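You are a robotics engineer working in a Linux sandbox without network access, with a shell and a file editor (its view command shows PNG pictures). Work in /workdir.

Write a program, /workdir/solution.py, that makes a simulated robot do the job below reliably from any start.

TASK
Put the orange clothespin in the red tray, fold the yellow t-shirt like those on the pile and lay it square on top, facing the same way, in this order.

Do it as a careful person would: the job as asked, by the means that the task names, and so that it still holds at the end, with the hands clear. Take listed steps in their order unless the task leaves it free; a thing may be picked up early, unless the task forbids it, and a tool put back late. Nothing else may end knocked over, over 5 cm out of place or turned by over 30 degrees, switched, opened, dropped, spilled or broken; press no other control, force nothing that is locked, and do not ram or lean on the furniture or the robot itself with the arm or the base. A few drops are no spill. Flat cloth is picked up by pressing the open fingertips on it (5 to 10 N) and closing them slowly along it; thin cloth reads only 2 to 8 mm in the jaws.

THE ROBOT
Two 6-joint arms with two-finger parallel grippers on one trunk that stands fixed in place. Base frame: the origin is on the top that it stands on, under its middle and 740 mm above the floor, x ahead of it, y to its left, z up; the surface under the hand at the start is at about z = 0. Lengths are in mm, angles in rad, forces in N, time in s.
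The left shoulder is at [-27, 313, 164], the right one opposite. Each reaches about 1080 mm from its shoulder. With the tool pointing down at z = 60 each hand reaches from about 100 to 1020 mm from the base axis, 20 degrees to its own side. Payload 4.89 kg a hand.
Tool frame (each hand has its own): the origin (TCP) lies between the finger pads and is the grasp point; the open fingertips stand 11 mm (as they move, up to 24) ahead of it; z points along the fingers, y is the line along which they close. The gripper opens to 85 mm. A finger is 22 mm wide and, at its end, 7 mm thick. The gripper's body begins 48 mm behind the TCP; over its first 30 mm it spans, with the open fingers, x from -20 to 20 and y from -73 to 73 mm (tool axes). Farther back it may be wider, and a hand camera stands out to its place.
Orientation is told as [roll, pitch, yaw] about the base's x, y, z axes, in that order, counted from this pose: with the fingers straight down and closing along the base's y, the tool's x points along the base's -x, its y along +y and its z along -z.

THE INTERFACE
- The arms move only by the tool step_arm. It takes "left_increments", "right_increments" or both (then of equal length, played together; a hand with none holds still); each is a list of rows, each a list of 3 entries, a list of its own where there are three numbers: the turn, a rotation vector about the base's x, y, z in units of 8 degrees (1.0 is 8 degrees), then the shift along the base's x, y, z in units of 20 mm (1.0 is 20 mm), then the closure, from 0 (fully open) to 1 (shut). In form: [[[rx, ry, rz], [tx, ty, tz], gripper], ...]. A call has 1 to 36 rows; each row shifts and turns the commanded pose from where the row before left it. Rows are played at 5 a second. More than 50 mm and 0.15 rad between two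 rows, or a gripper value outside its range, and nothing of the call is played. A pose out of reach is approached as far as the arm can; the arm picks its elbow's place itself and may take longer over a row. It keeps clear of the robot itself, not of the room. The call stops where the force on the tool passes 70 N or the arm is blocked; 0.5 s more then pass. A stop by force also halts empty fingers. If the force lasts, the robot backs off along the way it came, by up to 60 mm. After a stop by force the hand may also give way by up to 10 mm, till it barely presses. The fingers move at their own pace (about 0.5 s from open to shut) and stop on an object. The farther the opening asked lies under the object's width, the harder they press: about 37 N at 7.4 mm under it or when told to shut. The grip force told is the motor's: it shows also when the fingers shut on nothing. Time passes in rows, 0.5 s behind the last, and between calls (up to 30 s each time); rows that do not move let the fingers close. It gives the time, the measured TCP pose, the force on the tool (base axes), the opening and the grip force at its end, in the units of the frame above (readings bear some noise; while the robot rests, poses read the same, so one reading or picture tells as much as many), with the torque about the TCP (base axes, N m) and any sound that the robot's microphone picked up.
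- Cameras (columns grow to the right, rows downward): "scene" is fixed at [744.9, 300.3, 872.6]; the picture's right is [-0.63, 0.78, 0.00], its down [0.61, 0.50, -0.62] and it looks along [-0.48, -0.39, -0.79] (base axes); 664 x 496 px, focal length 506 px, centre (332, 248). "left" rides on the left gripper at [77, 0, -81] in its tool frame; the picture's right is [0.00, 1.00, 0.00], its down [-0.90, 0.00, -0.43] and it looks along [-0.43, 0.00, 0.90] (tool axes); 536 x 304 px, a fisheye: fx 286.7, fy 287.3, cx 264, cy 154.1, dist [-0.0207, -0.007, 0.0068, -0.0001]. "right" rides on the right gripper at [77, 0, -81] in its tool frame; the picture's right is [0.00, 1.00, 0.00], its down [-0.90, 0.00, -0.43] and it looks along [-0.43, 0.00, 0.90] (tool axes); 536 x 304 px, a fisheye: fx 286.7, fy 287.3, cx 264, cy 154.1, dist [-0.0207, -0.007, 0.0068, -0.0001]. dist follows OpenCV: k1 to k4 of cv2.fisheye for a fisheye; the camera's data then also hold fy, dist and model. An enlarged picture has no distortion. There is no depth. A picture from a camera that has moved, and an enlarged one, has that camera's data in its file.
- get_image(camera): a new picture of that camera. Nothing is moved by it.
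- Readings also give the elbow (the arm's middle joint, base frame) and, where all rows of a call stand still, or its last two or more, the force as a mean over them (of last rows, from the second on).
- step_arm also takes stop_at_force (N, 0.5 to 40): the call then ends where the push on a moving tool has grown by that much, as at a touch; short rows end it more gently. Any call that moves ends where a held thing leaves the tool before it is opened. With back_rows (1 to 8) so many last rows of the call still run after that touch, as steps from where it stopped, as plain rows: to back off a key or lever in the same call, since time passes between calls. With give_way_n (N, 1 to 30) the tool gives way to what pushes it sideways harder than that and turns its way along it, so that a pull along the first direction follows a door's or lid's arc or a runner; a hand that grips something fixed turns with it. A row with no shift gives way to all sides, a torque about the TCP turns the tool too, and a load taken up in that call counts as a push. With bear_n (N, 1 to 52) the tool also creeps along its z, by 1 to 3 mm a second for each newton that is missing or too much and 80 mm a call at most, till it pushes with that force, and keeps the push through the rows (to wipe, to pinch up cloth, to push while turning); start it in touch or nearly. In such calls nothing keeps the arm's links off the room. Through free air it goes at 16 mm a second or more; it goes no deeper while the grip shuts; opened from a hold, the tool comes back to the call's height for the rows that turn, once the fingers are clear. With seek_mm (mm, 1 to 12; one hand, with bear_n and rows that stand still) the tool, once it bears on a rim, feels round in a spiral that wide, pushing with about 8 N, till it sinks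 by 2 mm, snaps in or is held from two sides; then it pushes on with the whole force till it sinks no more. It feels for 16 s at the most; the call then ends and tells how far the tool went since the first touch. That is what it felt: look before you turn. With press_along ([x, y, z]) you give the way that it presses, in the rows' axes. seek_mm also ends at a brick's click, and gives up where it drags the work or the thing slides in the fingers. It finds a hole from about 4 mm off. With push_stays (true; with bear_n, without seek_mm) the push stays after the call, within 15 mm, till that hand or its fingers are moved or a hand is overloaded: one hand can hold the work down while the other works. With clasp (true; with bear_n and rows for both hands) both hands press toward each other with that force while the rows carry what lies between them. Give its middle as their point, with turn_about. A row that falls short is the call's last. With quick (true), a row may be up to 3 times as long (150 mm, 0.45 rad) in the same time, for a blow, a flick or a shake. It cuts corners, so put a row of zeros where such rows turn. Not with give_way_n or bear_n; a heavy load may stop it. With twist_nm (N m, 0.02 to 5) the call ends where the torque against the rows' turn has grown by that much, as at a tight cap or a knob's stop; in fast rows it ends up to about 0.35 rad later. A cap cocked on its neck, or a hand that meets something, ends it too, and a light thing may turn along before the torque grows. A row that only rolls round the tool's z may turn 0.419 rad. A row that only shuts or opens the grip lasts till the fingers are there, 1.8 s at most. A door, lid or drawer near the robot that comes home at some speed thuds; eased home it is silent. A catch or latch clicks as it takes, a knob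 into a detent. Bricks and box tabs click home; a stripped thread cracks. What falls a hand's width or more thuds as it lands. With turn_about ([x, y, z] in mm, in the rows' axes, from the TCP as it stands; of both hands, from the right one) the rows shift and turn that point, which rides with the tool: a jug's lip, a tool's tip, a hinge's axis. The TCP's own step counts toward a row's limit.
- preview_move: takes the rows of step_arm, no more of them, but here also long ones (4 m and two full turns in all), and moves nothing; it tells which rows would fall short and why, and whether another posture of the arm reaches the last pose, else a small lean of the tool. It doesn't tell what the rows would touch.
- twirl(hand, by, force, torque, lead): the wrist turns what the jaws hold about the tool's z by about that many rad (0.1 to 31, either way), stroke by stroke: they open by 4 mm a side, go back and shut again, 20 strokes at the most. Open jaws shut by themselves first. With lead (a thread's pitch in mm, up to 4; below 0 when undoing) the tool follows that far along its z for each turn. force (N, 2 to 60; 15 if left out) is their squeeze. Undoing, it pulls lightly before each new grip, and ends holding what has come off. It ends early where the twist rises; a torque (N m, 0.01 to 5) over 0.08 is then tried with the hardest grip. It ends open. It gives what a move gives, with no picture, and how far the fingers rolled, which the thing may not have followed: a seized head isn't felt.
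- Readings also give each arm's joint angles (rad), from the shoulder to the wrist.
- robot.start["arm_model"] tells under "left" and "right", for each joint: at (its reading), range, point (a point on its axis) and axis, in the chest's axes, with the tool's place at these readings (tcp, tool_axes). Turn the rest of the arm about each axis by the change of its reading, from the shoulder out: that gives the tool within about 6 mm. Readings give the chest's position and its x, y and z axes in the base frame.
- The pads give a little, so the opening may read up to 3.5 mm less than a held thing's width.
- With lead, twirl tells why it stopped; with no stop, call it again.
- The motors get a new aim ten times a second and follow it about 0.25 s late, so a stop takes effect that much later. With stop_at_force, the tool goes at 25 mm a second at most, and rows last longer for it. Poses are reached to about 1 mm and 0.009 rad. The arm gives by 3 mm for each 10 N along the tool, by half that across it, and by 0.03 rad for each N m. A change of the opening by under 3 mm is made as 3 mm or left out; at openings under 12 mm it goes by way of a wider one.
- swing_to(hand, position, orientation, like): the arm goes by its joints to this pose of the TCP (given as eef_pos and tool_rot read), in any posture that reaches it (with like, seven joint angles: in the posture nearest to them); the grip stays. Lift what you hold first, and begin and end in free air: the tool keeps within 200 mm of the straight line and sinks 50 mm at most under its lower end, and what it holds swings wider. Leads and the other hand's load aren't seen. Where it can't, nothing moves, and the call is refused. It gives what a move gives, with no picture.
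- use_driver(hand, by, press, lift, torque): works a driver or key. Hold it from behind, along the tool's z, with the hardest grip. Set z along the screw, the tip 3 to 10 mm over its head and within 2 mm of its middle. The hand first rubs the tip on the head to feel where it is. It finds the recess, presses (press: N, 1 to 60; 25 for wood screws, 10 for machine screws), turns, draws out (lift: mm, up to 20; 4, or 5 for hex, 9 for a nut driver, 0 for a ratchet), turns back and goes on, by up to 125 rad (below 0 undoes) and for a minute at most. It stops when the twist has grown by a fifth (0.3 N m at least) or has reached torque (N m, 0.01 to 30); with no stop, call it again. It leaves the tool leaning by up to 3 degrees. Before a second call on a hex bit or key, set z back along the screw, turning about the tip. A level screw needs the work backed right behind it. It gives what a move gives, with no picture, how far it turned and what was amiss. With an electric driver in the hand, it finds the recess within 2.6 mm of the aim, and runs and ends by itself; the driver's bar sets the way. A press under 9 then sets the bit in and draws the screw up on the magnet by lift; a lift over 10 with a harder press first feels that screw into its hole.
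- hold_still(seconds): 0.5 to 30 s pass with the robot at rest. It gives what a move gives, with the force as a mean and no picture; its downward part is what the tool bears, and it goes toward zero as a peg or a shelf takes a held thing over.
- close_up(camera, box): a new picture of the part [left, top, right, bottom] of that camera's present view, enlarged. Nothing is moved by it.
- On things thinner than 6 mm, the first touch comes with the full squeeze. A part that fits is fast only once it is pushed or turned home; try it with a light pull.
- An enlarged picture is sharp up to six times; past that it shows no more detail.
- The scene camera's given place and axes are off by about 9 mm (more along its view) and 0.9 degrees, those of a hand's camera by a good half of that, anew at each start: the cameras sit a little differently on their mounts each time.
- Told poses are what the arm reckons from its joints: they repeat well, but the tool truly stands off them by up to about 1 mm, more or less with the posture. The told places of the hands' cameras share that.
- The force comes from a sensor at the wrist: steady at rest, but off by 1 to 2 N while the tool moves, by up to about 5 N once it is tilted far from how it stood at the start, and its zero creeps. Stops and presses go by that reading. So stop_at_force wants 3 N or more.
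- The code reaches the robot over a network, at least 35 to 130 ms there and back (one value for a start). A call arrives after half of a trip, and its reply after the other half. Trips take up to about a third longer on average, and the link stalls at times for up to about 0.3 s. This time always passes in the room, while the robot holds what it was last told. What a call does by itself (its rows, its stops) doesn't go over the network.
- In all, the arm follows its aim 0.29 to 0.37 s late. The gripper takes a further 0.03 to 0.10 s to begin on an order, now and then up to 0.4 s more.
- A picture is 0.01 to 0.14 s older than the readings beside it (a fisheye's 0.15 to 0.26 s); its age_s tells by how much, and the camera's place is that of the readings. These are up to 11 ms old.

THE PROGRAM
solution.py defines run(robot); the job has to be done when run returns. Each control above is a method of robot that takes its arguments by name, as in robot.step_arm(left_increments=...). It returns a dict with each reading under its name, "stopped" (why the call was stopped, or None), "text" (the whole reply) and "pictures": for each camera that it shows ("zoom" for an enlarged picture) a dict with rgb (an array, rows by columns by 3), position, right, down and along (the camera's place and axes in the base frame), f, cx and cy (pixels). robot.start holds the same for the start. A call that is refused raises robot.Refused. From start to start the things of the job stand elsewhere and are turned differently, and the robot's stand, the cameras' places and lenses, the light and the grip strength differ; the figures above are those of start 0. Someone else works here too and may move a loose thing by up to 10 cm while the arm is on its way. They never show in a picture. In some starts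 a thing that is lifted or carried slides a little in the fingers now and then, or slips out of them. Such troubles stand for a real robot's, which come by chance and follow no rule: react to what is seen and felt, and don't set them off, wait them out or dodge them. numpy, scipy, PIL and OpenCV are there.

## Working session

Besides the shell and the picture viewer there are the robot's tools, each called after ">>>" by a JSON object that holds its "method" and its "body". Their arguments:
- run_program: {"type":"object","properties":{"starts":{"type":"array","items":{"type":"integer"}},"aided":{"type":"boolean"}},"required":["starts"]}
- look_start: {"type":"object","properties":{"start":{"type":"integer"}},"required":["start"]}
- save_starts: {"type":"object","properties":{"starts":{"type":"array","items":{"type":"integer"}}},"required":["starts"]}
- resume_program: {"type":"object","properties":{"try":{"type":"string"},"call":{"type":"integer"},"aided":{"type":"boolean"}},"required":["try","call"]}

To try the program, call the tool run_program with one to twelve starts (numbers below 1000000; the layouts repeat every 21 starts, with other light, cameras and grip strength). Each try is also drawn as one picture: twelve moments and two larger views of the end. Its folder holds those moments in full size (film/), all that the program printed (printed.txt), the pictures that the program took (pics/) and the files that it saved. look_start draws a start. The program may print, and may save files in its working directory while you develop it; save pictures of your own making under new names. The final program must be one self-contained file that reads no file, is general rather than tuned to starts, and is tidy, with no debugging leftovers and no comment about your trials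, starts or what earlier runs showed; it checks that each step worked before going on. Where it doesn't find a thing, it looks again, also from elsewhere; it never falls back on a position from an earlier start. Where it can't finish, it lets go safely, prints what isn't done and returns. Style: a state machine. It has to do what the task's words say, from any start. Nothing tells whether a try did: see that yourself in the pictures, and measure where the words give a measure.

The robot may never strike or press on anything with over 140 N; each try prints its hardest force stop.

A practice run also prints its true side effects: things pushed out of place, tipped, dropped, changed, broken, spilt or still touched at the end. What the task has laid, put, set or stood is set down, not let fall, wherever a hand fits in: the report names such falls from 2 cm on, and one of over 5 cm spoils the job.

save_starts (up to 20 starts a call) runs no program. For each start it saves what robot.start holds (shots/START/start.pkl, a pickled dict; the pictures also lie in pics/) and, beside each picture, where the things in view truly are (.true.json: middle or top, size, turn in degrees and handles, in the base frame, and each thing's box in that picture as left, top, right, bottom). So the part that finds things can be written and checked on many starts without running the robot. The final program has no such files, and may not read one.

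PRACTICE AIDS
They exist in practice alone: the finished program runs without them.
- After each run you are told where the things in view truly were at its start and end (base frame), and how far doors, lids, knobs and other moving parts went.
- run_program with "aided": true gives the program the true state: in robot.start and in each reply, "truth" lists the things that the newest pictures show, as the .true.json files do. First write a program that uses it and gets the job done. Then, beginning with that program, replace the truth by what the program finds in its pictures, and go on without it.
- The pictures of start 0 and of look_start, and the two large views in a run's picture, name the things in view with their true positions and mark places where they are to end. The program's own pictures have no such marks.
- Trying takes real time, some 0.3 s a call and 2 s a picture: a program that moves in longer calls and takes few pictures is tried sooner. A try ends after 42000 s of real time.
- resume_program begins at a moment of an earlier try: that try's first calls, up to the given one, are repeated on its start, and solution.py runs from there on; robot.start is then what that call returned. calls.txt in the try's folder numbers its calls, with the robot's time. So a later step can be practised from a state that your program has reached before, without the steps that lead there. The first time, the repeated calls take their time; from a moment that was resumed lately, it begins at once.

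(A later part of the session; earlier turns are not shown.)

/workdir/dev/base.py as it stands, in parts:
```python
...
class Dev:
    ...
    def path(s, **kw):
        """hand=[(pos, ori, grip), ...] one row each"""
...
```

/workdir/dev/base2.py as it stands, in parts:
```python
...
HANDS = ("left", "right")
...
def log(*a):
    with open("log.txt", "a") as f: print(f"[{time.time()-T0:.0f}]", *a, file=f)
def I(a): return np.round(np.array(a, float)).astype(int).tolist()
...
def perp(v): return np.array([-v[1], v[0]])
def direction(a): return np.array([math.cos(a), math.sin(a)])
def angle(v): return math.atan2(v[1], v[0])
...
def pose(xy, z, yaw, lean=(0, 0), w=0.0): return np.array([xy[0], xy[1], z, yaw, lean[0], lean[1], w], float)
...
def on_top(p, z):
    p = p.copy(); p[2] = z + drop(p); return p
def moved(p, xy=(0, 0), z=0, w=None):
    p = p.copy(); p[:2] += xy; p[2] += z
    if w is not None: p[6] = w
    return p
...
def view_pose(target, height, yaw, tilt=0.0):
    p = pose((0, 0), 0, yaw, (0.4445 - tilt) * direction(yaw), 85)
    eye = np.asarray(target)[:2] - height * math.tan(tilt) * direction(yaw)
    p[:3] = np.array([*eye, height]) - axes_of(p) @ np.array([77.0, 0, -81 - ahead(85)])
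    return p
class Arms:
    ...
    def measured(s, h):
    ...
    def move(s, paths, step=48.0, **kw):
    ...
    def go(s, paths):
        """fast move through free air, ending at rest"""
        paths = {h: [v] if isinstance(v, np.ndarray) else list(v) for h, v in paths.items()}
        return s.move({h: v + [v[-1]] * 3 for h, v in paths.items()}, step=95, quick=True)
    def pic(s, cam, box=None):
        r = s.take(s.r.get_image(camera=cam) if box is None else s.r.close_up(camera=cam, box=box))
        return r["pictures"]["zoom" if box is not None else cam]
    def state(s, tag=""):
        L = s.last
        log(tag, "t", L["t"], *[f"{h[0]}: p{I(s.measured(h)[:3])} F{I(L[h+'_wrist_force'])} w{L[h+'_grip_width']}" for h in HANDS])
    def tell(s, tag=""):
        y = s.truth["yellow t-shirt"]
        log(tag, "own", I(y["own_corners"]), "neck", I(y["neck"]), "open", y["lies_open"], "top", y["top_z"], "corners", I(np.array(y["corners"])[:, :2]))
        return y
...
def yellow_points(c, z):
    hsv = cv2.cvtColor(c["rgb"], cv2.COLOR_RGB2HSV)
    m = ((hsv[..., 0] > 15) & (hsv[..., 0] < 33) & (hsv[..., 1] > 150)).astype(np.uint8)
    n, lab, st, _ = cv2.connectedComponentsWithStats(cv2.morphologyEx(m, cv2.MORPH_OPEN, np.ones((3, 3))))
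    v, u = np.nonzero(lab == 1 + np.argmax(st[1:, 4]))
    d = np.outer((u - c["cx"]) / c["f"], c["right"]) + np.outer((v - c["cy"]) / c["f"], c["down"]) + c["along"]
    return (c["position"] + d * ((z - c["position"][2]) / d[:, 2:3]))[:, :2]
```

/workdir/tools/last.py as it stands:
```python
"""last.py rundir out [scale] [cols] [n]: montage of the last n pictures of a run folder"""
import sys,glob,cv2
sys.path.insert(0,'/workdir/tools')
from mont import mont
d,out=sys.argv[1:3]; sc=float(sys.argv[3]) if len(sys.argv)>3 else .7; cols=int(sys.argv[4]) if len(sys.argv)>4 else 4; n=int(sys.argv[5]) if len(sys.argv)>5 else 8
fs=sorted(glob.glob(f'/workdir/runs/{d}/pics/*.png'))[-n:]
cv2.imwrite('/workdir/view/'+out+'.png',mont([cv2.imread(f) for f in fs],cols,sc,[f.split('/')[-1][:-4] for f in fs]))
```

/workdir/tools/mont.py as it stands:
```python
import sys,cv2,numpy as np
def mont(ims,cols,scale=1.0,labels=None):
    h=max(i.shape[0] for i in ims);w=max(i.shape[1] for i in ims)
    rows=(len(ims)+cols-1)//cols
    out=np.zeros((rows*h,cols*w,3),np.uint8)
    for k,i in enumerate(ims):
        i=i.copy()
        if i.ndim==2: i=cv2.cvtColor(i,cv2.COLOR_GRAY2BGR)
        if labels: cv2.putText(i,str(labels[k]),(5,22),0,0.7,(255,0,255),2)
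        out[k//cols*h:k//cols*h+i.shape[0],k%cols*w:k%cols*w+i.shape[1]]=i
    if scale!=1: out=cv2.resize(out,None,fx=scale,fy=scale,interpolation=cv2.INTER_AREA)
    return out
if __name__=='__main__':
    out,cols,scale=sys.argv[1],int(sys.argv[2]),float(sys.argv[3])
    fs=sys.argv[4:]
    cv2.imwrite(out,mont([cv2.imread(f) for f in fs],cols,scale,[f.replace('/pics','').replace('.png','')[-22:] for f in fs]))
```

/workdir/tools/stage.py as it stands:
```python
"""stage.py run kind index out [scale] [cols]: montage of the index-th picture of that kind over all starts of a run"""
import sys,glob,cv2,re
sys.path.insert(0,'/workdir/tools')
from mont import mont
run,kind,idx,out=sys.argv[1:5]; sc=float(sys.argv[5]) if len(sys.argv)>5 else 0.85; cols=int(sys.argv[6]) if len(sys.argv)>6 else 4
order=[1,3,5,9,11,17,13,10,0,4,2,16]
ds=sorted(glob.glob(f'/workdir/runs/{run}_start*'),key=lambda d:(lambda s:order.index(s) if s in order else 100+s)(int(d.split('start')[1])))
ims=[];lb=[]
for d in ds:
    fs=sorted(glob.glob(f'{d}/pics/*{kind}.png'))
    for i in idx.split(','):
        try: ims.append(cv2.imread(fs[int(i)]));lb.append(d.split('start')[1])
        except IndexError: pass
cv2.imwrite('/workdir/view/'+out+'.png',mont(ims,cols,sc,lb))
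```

View /workdir/view/a.png

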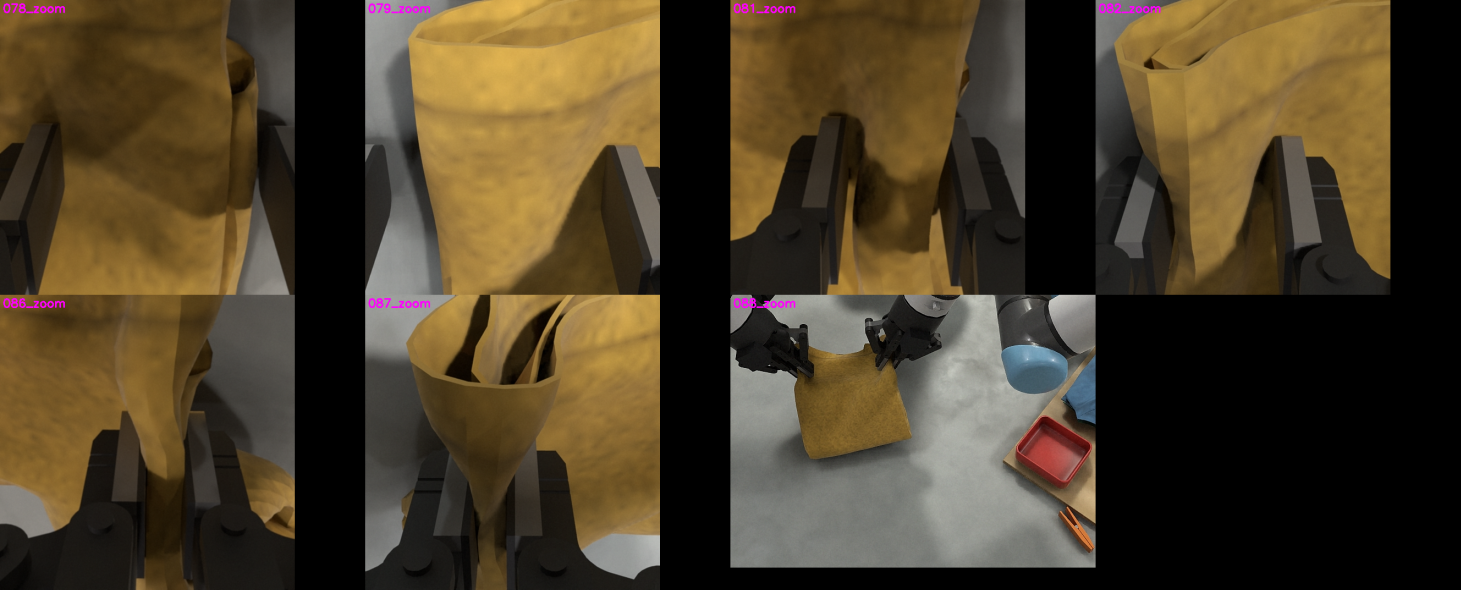

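```bash
cd /workdir
cat > dev/r3.py <<'E'
BOX = [114, 4, 414, 304]
def seq(*ps): return {h: [p[h] for p in ps] for h in HANDS}
def two(f): return {h: f(h, s) for h, s in zip(HANDS, (1, -1))}
JAW = [164, 100, 364, 300]
def run(robot):
    a = Arms(robot); cam = a.pic("right", BOX); y = a.tell("start")
    u = direction(math.radians(45)); v = perp(u); neck = np.array(y["neck"])[:2]
    P = (yellow_points(cam, 12) - neck) @ np.array([u, v]).T
    lo, hi = np.percentile(P[np.abs(P[:, 0] - 45) < 12, 1], [0.3, 99.7]); neck = neck + v * (lo + hi) / 2; E = (hi - lo) / 2
    W = 66; IN = 44
    def jaw(h, s, w, H, z):
        pitch = min(0.45, math.asin(min(1, H / max(w, 1))))
        inner = IN - 0.15 * (W - w)
        return on_top(pose(neck + (inner - w / 2 * math.cos(pitch)) * u + s * (E - 20) * v, 0, angle(u) - s * math.pi / 2, -pitch * u, w), z)
    def tq(): log("  z", *[a.measured(h)[2].round(1) for h in HANDS], "F", *[a.last[h + "_wrist_force"][2] for h in HANDS], "torque", *[np.round(np.array(a.last[h + "_torque"])[:2] @ np.array([u, v]).T, 2) for h in HANDS])
    a.go(two(lambda h, s: [moved(a.at[h], z=20), jaw(h, s, W, 0, 120)]))
    a.move(two(lambda h, s: [jaw(h, s, W, 0, z) for z in (50, 25, 12, 8, 8, 8)]), step=40); tq()
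    a.move(two(lambda h, s: [jaw(h, s, W, 0, z) for z in (5, 5, 5)]), step=40); tq()
    a.move(two(lambda h, s: [jaw(h, s, W, 0, z) for z in (2, 2, 2)]), step=40); tq()
    H = two(lambda h, s: max(1.0, a.measured(h)[2] - 0.5)); log(H)
    a.move(two(lambda h, s: [jaw(h, s, W, H[h], -1.5)] * 3)); a.state("down"); tq()
    for h in HANDS: a.pic(h, JAW)
    a.move(two(lambda h, s: [jaw(h, s, w, H[h], -1.5) for w in (58, 50, 42, 34, 26)])); a.state("mid"); tq()
    for h in HANDS: a.pic(h, JAW)
    a.move(two(lambda h, s: [jaw(h, s, w, H[h], -1) for w in (19, 12, 5, 0, 0)])); a.state("shut")
    a.move(two(lambda h, s: [moved(a.at[h], 30 * u + 2 * s * v, 110)] * 2), step=30); a.state("up")
    for h in HANDS: a.pic(h, JAW)
    a.pic("scene", [180, 200, 420, 440]); a.tell("up")
E
cat dev/base2.py dev/r3.py > solution.py
```

```text
(no output)
```

>>> {"method": "resume_program", "body": {"try": "007_start0", "call": 57, "aided": true}}

```text
start 0: the program ran to its end; ended at 112 s after 16 calls; force stops 0; side effects: wj tee is still touched; picture: runs/010_start0/film.png
truly, at the start (base frame, mm): orange clothespin middle [370.0, 253.0, 8.0], turned 159.0 degrees; red tray inside top [288.0, 155.0, 15.0], turned -90.0 degrees; yellow t-shirt middle [425.0, -478.0, 28.0], its own corners (two of the hem, then the upper outer ends) [[374.0, -437.0, 2.0], [365.0, -528.0, 2.0], [383.0, -566.0, 1.0], [416.0, -385.0, 1.0]], the middle of its top edge [508.0, -536.0, 2.0], 20% lying open; red tray middle [288.0, 155.0, 26.0], turned -90.0 degrees
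truly, at the end (base frame, mm): orange clothespin middle [370.0, 253.0, 8.0], turned 159.0 degrees; red tray inside top [288.0, 155.0, 15.0], turned -90.0 degrees; yellow t-shirt middle [437.0, -149.0, 57.0], its own corners (two of the hem, then the upper outer ends) [[377.0, -171.0, 112.0], [419.0, -222.0, 124.0], [462.0, -178.0, 44.0], [406.0, -124.0, 31.0]], the middle of its top edge [398.0, -188.0, 120.0], 18% lying open; red tray middle [288.0, 155.0, 26.0], turned -90.0 degrees; laundry board middle [160.0, 205.0, 6.0], turned -90.0 degrees; folded blue t-shirt middle [105.0, 202.0, 42.0], turned -89.0 degrees; folded green t-shirt middle [103.0, 205.0, 21.0], turned -91.0 degrees
```

```bash
cd /workdir && d=$(ls runs | tail -1) && cat runs/$d/log.txt | cut -c1-200; python3 tools/last.py $d a 0.55 4 7
```

```text
[36] start own [[336, -221, 3], [382, -246, 4], [467, -171, 13], [418, -109, 9]] neck [362, -224, 2] open 0.26 top 36.0 corners [[429, -294], [559, -140], [444, -22], [298, -180]]
[73]   z 8.8 9.1 F 2.9 3.0 torque [ 0.02 -0.06] [ 0.02 -0.02]
[112]   z 7.5 7.4 F 6.4 5.9 torque [ 0.08 -0.19] [ 0.05 -0.05]
[146]   z 6.6 6.2 F 10.0 9.6 torque [-0.01 -0.33] [ 0.13 -0.23]
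[146] {'left': np.float64(6.058159166862371), 'right': np.float64(5.678598471462216)}
[186] down t 105.7 l: p[326, -172, 4] F[0, 1, 6] w66.5 r: p[425, -271, 4] F[0, 1, 4] w66.8
[186]   z 4.5 4.1 F 6.1 4.5 torque [ 0.01 -0.2 ] [ 0.01 -0.07]
[265] mid t 107.6 l: p[336, -163, 5] F[0, -1, 5] w23.2 r: p[434, -261, 4] F[-1, -1, 5] w23.6
[265]   z 5.2 4.4 F 4.9 4.6 torque [-0.01  0.08] [ 0.03 -0.04]
[349] shut t 109.6 l: p[341, -157, 5] F[-2, -1, 9] w7.9 r: p[442, -255, 5] F[-2, -1, 9] w7.9
[416] up t 111.4 l: p[362, -133, 113] F[0, 0, 1] w7.6 r: p[464, -235, 112] F[0, 0, -1] w7.2
[424] up own [[377, -171, 112], [419, -222, 124], [462, -178, 44], [406, -124, 31]] neck [398, -188, 120] open 0.18 top 144.0 corners [[470, -257], [550, -149], [431, -38], [337, -131]]
```

View /workdir/view/a.png

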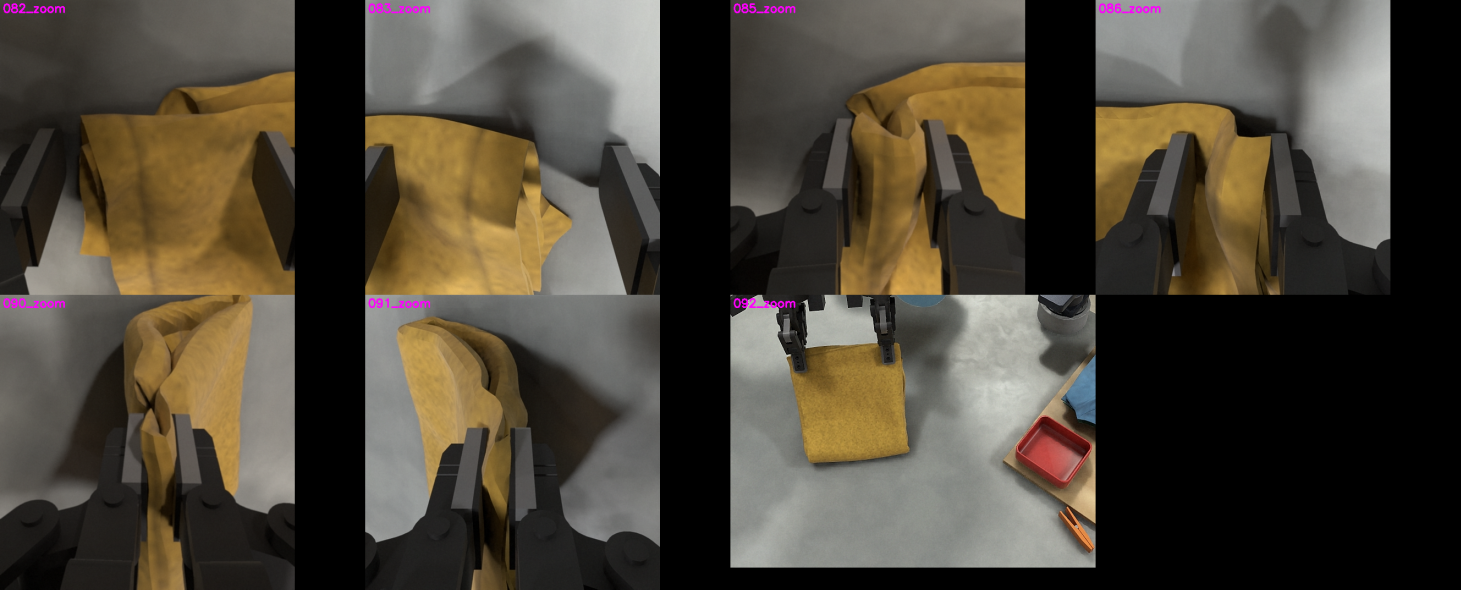

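```bash
cd /workdir
cat > dev/r4.py <<'E'
BOX = [114, 4, 414, 304]
def seq(*ps): return {h: [p[h] for p in ps] for h in HANDS}
def two(f): return {h: f(h, s) for h, s in zip(HANDS, (1, -1))}
JAW = [164, 100, 364, 300]
def run(robot):
    a = Arms(robot); cam = a.pic("right", BOX); y = a.tell("start")
    u = direction(math.radians(45)); v = perp(u); neck = np.array(y["neck"])[:2]
    P = (yellow_points(cam, 12) - neck) @ np.array([u, v]).T
    lo, hi = np.percentile(P[np.abs(P[:, 0] - 45) < 12, 1], [0.3, 99.7]); neck = neck + v * (lo + hi) / 2; E = (hi - lo) / 2
    W = 62; IN = 38; H = 7
    def jaw(h, s, w, z):
        pitch = min(0.45, math.asin(min(1, H / max(w, 1))))
        inner = IN - 0.15 * (W - w)
        return on_top(pose(neck + (inner - w / 2 * math.cos(pitch)) * u + s * (E - 20) * v, 0, angle(u) - s * math.pi / 2, -pitch * u, w), z)
    a.go(two(lambda h, s: [moved(a.at[h], z=20), jaw(h, s, W, 120)]))
    a.move(two(lambda h, s: [jaw(h, s, W, z) for z in (40, 12, 3, -2, -2)]), step=40); a.state("down")
    a.move(two(lambda h, s: [jaw(h, s, w, -2) for w in (52, 42, 32, 22, 12, 4, 0, 0)])); a.state("shut")
    c0 = neck + 30 * u; half = E - 20 + 1; e = u
    pc = np.array([105.0, 202.0]); f = direction(math.radians(1))
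    def hold(c, z, phi, rl, rr, pl, pr):
        d = direction(phi); n = perp(d)
        return {"left": pose(c + half * n, z, phi - math.pi / 2, pl * d - rl * n), "right": pose(c - half * n, z, phi + math.pi / 2, pr * d - rr * n)}
    pu = angle(u); pf = angle(f)
    a.move(seq(hold(c0 + 30 * e, 90, pu, .05, .2, -.2, -.2), hold(c0 + 140 * e, 200, pu, .05, .33, 0, 0), hold(c0 + 150 * e, 280, pu, .05, .33, 0, 0)), step=45); a.state("lifted"); a.tell("lifted")
    def over(d, z):
        pr = max(0.75, math.asin(min(0.93, (135 - pc[0] - d * f[0]) / 266)))
        return hold(pc + d * f, z, pf, 0.42, 0.08, 0.0, pr)
    a.move(seq(hold(np.array([330.0, 130.0]), 290, pf + 0.2, .15, .3, 0, .45), over(60, 280), over(-118, 265)), step=40); a.pic("scene", [380, 60, 640, 380]); a.state("over"); a.tell("over")
    a.move(seq(over(-108, 232), over(-30, 170), over(25, 118), over(58, 72)), step=25); a.state("placed"); a.pic("scene", [400, 180, 600, 380]); a.tell("placed"); a.pic("left", JAW)
    a.move({h: [moved(a.at[h], 5 * f, 3, 28), moved(a.at[h], 6 * f, 4, 30), moved(a.at[h], 45 * f, 30, 30), moved(a.at[h], 65 * f, 100, 30)] for h in HANDS}, step=30)
    a.go({"right": [moved(a.at["right"], (120, -120), 60), view_pose(pc + (0, 0), 260, 2.5, 0.85)], "left": [moved(a.at["left"], z=100), view_pose(pc + (120, 30), 470, -2.3)]})
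    a.go({"left": view_pose(pc, 470, -math.pi)})
    a.pic("left", [164, 54, 364, 254]); a.pic("right", [164, 54, 364, 254]); a.pic("scene", [400, 180, 600, 380]); y = a.tell("end"); a.state("end")
    log("in pile frame: corners", I((np.array(y["corners"])[:, :2] - pc) @ np.array([f, perp(f)]).T), "neck", I((np.array(y["neck"])[:2] - pc) @ np.array([f, perp(f)]).T)); log(y); log(a.truth["folded blue t-shirt"])
E
cat dev/base2.py dev/r4.py > solution.py
```

```text
(no output)
```

>>> {"method": "resume_program", "body": {"try": "007_start0", "call": 57, "aided": true}}

```text
start 0: the program ran to its end; ended at 121 s after 16 calls; force stops 0; side effects: none; picture: runs/011_start0/film.png
truly, at the start (base frame, mm): orange clothespin middle [370.0, 253.0, 8.0], turned 159.0 degrees; red tray inside top [288.0, 155.0, 15.0], turned -90.0 degrees; yellow t-shirt middle [425.0, -478.0, 28.0], its own corners (two of the hem, then the upper outer ends) [[374.0, -437.0, 2.0], [365.0, -528.0, 2.0], [383.0, -566.0, 1.0], [416.0, -385.0, 1.0]], the middle of its top edge [508.0, -536.0, 2.0], 20% lying open; red tray middle [288.0, 155.0, 26.0], turned -90.0 degrees
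truly, at the end (base frame, mm): orange clothespin middle [370.0, 253.0, 8.0], turned 159.0 degrees; red tray inside top [288.0, 155.0, 15.0], turned -90.0 degrees; yellow t-shirt middle [87.0, 208.0, 68.0], its own corners (two of the hem, then the upper outer ends) [[209.0, 234.0, 77.0], [207.0, 173.0, 65.0], [78.0, 169.0, 74.0], [55.0, 249.0, 73.0]], the middle of its top edge [174.0, 210.0, 63.0], 26% lying open; red tray middle [288.0, 155.0, 26.0], turned -90.0 degrees; folded blue t-shirt middle [105.0, 202.0, 42.0], turned -89.0 degrees; laundry board middle [160.0, 205.0, 6.0], turned -90.0 degrees; folded green t-shirt middle [103.0, 205.0, 21.0], turned -91.0 degrees
```

```bash
cd /workdir && d=$(ls runs | tail -1) && cat runs/$d/log.txt | cut -c1-700; python3 tools/last.py $d a 0.75 3 6
```

```text
[40] start own [[336, -221, 3], [382, -246, 4], [467, -171, 13], [418, -109, 9]] neck [362, -224, 2] open 0.26 top 36.0 corners [[429, -294], [559, -140], [444, -22], [298, -180]]
[74] down t 101.7 l: p[323, -175, 4] F[0, 1, 4] w62.4 r: p[422, -274, 4] F[-2, 1, 8] w62.4
[176] shut t 104.0 l: p[337, -161, 6] F[-2, -2, 10] w7.6 r: p[437, -259, 5] F[-3, -2, 13] w6.8
[269] lifted t 106.7 l: p[444, -51, 280] F[1, -1, 0] w7.2 r: p[544, -152, 279] F[0, 2, 1] w6.5
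[269] lifted own [[457, -90, 285], [512, -143, 292], [523, -120, 198], [453, -85, 176]] neck [488, -101, 290] open 0.08 top 315.0 corners [[561, -168], [580, -129], [450, -31], [415, -69]]
[418] over t 111.1 l: p[-15, 271, 265] F[0, 0, 1] w7.2 r: p[-12, 129, 264] F[1, 2, 4] w6.0
[418] over own [[-32, 235, 260], [-20, 160, 281], [-11, 165, 171], [-31, 240, 155]] neck [-14, 206, 268] open 0.09 top 296.0 corners [[-15, 109], [42, 128], [-15, 290], [-59, 270]]
[543] placed t 114.6 l: p[161, 274, 72] F[0, 0, 2] w7.2 r: p[164, 131, 72] F[0, 2, 5] w6.0
[546] placed own [[145, 236, 68], [157, 163, 90], [81, 168, 75], [56, 249, 73]] neck [163, 208, 76] open 0.22 top 104.0 corners [[11, 120], [182, 119], [159, 294], [-4, 282]]
[656] end own [[209, 234, 77], [207, 173, 65], [78, 169, 74], [55, 249, 73]] neck [174, 210, 63] open 0.26 top 97.0 corners [[200, 112], [216, 289], [-8, 283], [10, 120]]
[656] end t 121.3 l: p[75, 201, 353] F[-1, 1, 1] w85.2 r: p[256, 88, 205] F[0, 1, 2] w85.2
[656] in pile frame: corners [[93, -92], [113, 85], [-112, 83], [-96, -80]] neck [69, 7]
[656] {'name': 'yellow t-shirt', 'centre': [87.0, 208.0, 68.0], 'corners': [[200.0, 112.0, 62.0], [216.0, 289.0, 65.0], [-8.0, 283.0, 76.0], [10.0, 120.0, 62.0]], 'top_z': 97.0, 'own_corners': [[209.0, 234.0, 77.0], [207.0, 173.0, 65.0], [78.0, 169.0, 74.0], [55.0, 249.0, 73.0]], 'lies_open': 0.26, 'neck': [174.0, 210.0, 63.0]}
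[656] {'name': 'folded blue t-shirt', 'centre': [105.0, 202.0, 42.0], 'size': [189.0, 229.0, 21.0], 'yaw': -89.0, 'tilt': 0, 'foot_top_z': [32.0, 53.0]}
```

View /workdir/view/a.png

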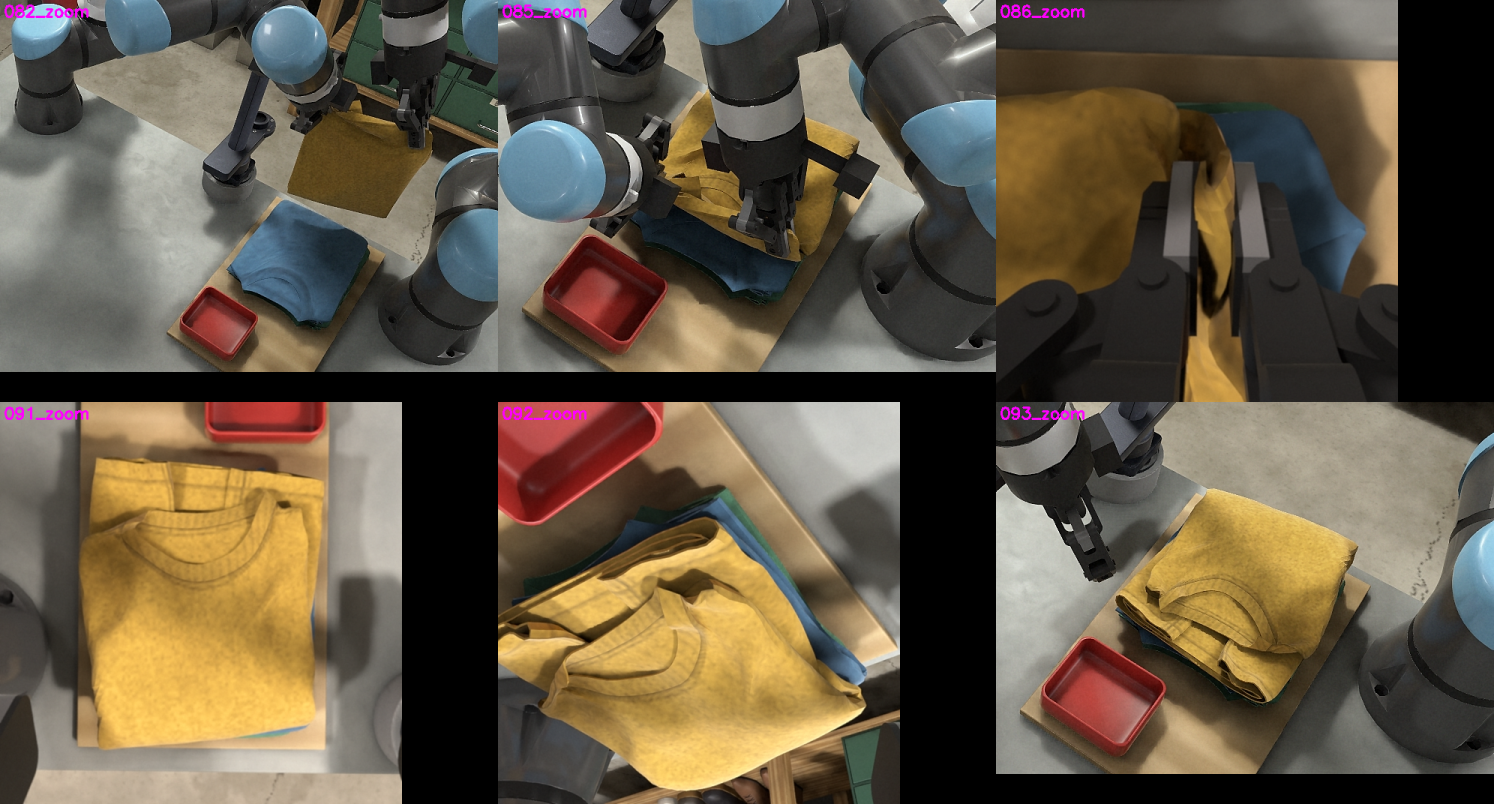

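```bash
cd /workdir
python3 tools/stage.py 007 zoom 11 a 0.6 4; python3 tools/stage.py 007 zoom 10 b 0.45 6
```

```text
(no output)
```

View /workdir/view/a.png

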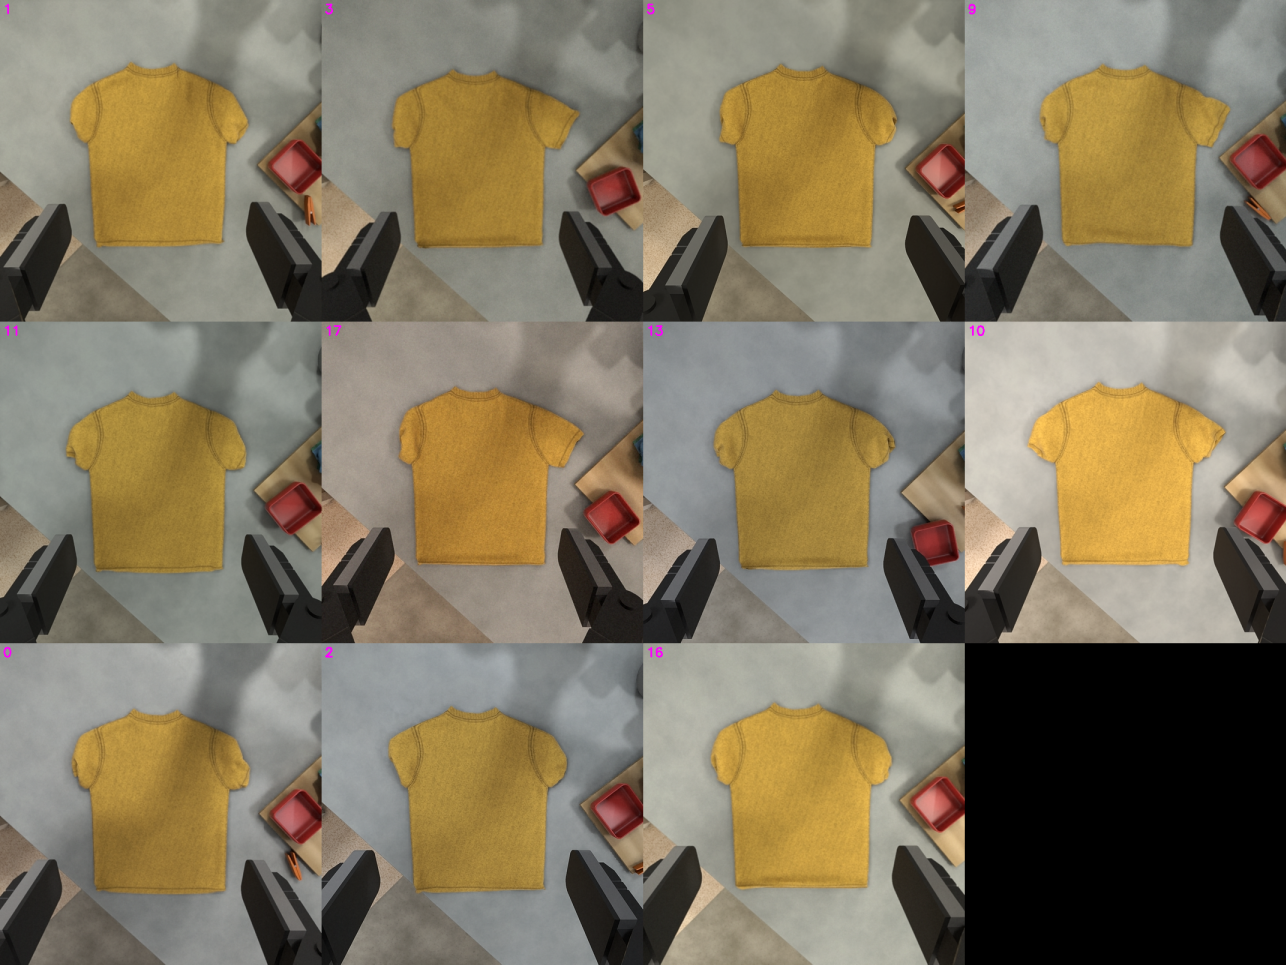

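View /workdir/view/b.png

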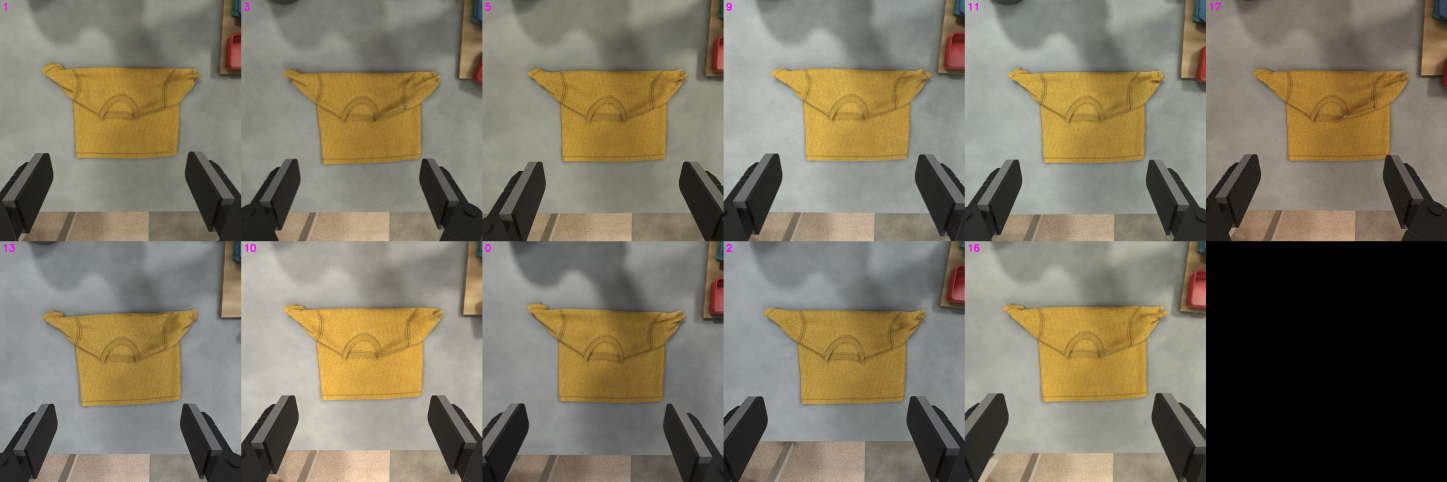

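```bash
cd /workdir && python3 - <<'E'
import sys,glob,cv2
sys.path.insert(0,'tools')
from mont import mont
order=[1,3,5,9,11,17,13,10,0,2,16]
ims=[];lb=[]
for k in (12,13):
  for s in order:
    fs=sorted(glob.glob(f'runs/007_start{s}/pics/*zoom.png'))
    ims.append(cv2.imread(fs[k])[80:450,130:410]);lb.append(s)
  ims.append(ims[-1]*0);lb.append('')
cv2.imwrite('view/a.png',mont(ims,6,0.85,lb))
E
grep -h "shut\|widths" runs/007_start{0,5,1}/log.txt | cut -c1-150
```

```text
[79]  shut t 24.2 l: p[397, -377, 4] F[-2, -1, 5] w4.3 r: p[392, -576, 2] F[0, 0, 5] w3.1
[398]  shut t 42.2 l: p[577, -22, 2] F[2, 0, 6] w2.9 r: p[575, -322, 2] F[3, 0, 8] w2.9
[617]  shut t 63.4 l: p[535, 157, 2] F[-2, 2, 8] w1.9 r: p[340, -41, 3] F[-2, 3, 12] w4.8
[676] widths [[-174, 85], [-200, 83], [-159, 85], [-160, 85], [-161, 84]] u [-3, 440]
[724]  shut t 76.1 l: p[729, -44, 3] F[2, -2, 5] w2.4 r: p[540, -251, 4] F[3, -2, 10] w7.2
[795] widths [[-85, 86], [-82, 82], [-86, 81], [-91, 81], [-93, 79]] u [-3, 445]
[836]  shut t 89.0 l: p[585, 103, 4] F[0, 2, 7] w4.0 r: p[681, 10, 5] F[1, 2, 5] w3.1
[233]  shut t 29.0 l: p[451, -389, 3] F[0, 1, 5] w5.9 r: p[517, -577, 2] F[-1, 1, 6] w3.1
[502]  shut t 47.2 l: p[576, -21, 2] F[2, 0, 7] w2.8 r: p[580, -321, 2] F[2, 0, 7] w2.8
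[682]  shut t 68.0 l: p[538, 161, 2] F[-2, 2, 9] w2.5 r: p[315, -22, 4] F[-1, 2, 11] w4.0
[749] widths [[-172, 93], [-187, 90], [-154, 91], [-155, 92], [-155, 94]] u [-10, 436]
[793]  shut t 80.8 l: p[732, -41, 2] F[1, -1, 6] w2.8 r: p[545, -247, 4] F[4, -2, 12] w6.5
[861] widths [[-81, 92], [-80, 88], [-81, 87], [-85, 87], [-86, 86]] u [-8, 440]
[905]  shut t 94.0 l: p[591, 103, 4] F[2, 2, 8] w3.7 r: p[688, 9, 4] F[1, 1, 6] w4.3
[84]  shut t 26.5 l: p[429, -411, 3] F[1, 0, 3] w4.3 r: p[527, -585, 2] F[-2, 1, 7] w3.2
[444]  shut t 45.1 l: p[570, -32, 2] F[2, 0, 5] w2.3 r: p[574, -326, 2] F[2, 0, 8] w2.3
[625]  shut t 66.5 l: p[533, 154, 2] F[-1, 1, 8] w0.0 r: p[341, -37, 4] F[-2, 2, 10] w4.3
[698] widths [[-177, 83], [-191, 82], [-160, 87], [-161, 112], [-161, 152]] u [-17, 421]
[752]  shut t 79.7 l: p[735, -38, 2] F[1, -1, 5] w2.3 r: p[543, -246, 5] F[3, -2, 14] w7.2
[827] widths [[-90, 80], [-85, 80], [-88, 83], [-89, 106], [-89, 143]] u [-13, 424]
[872]  shut t 93.7 l: p[577, 90, 3] F[1, 0, 5] w3.2 r: p[674, -4, 5] F[0, 2, 6] w5.2
```

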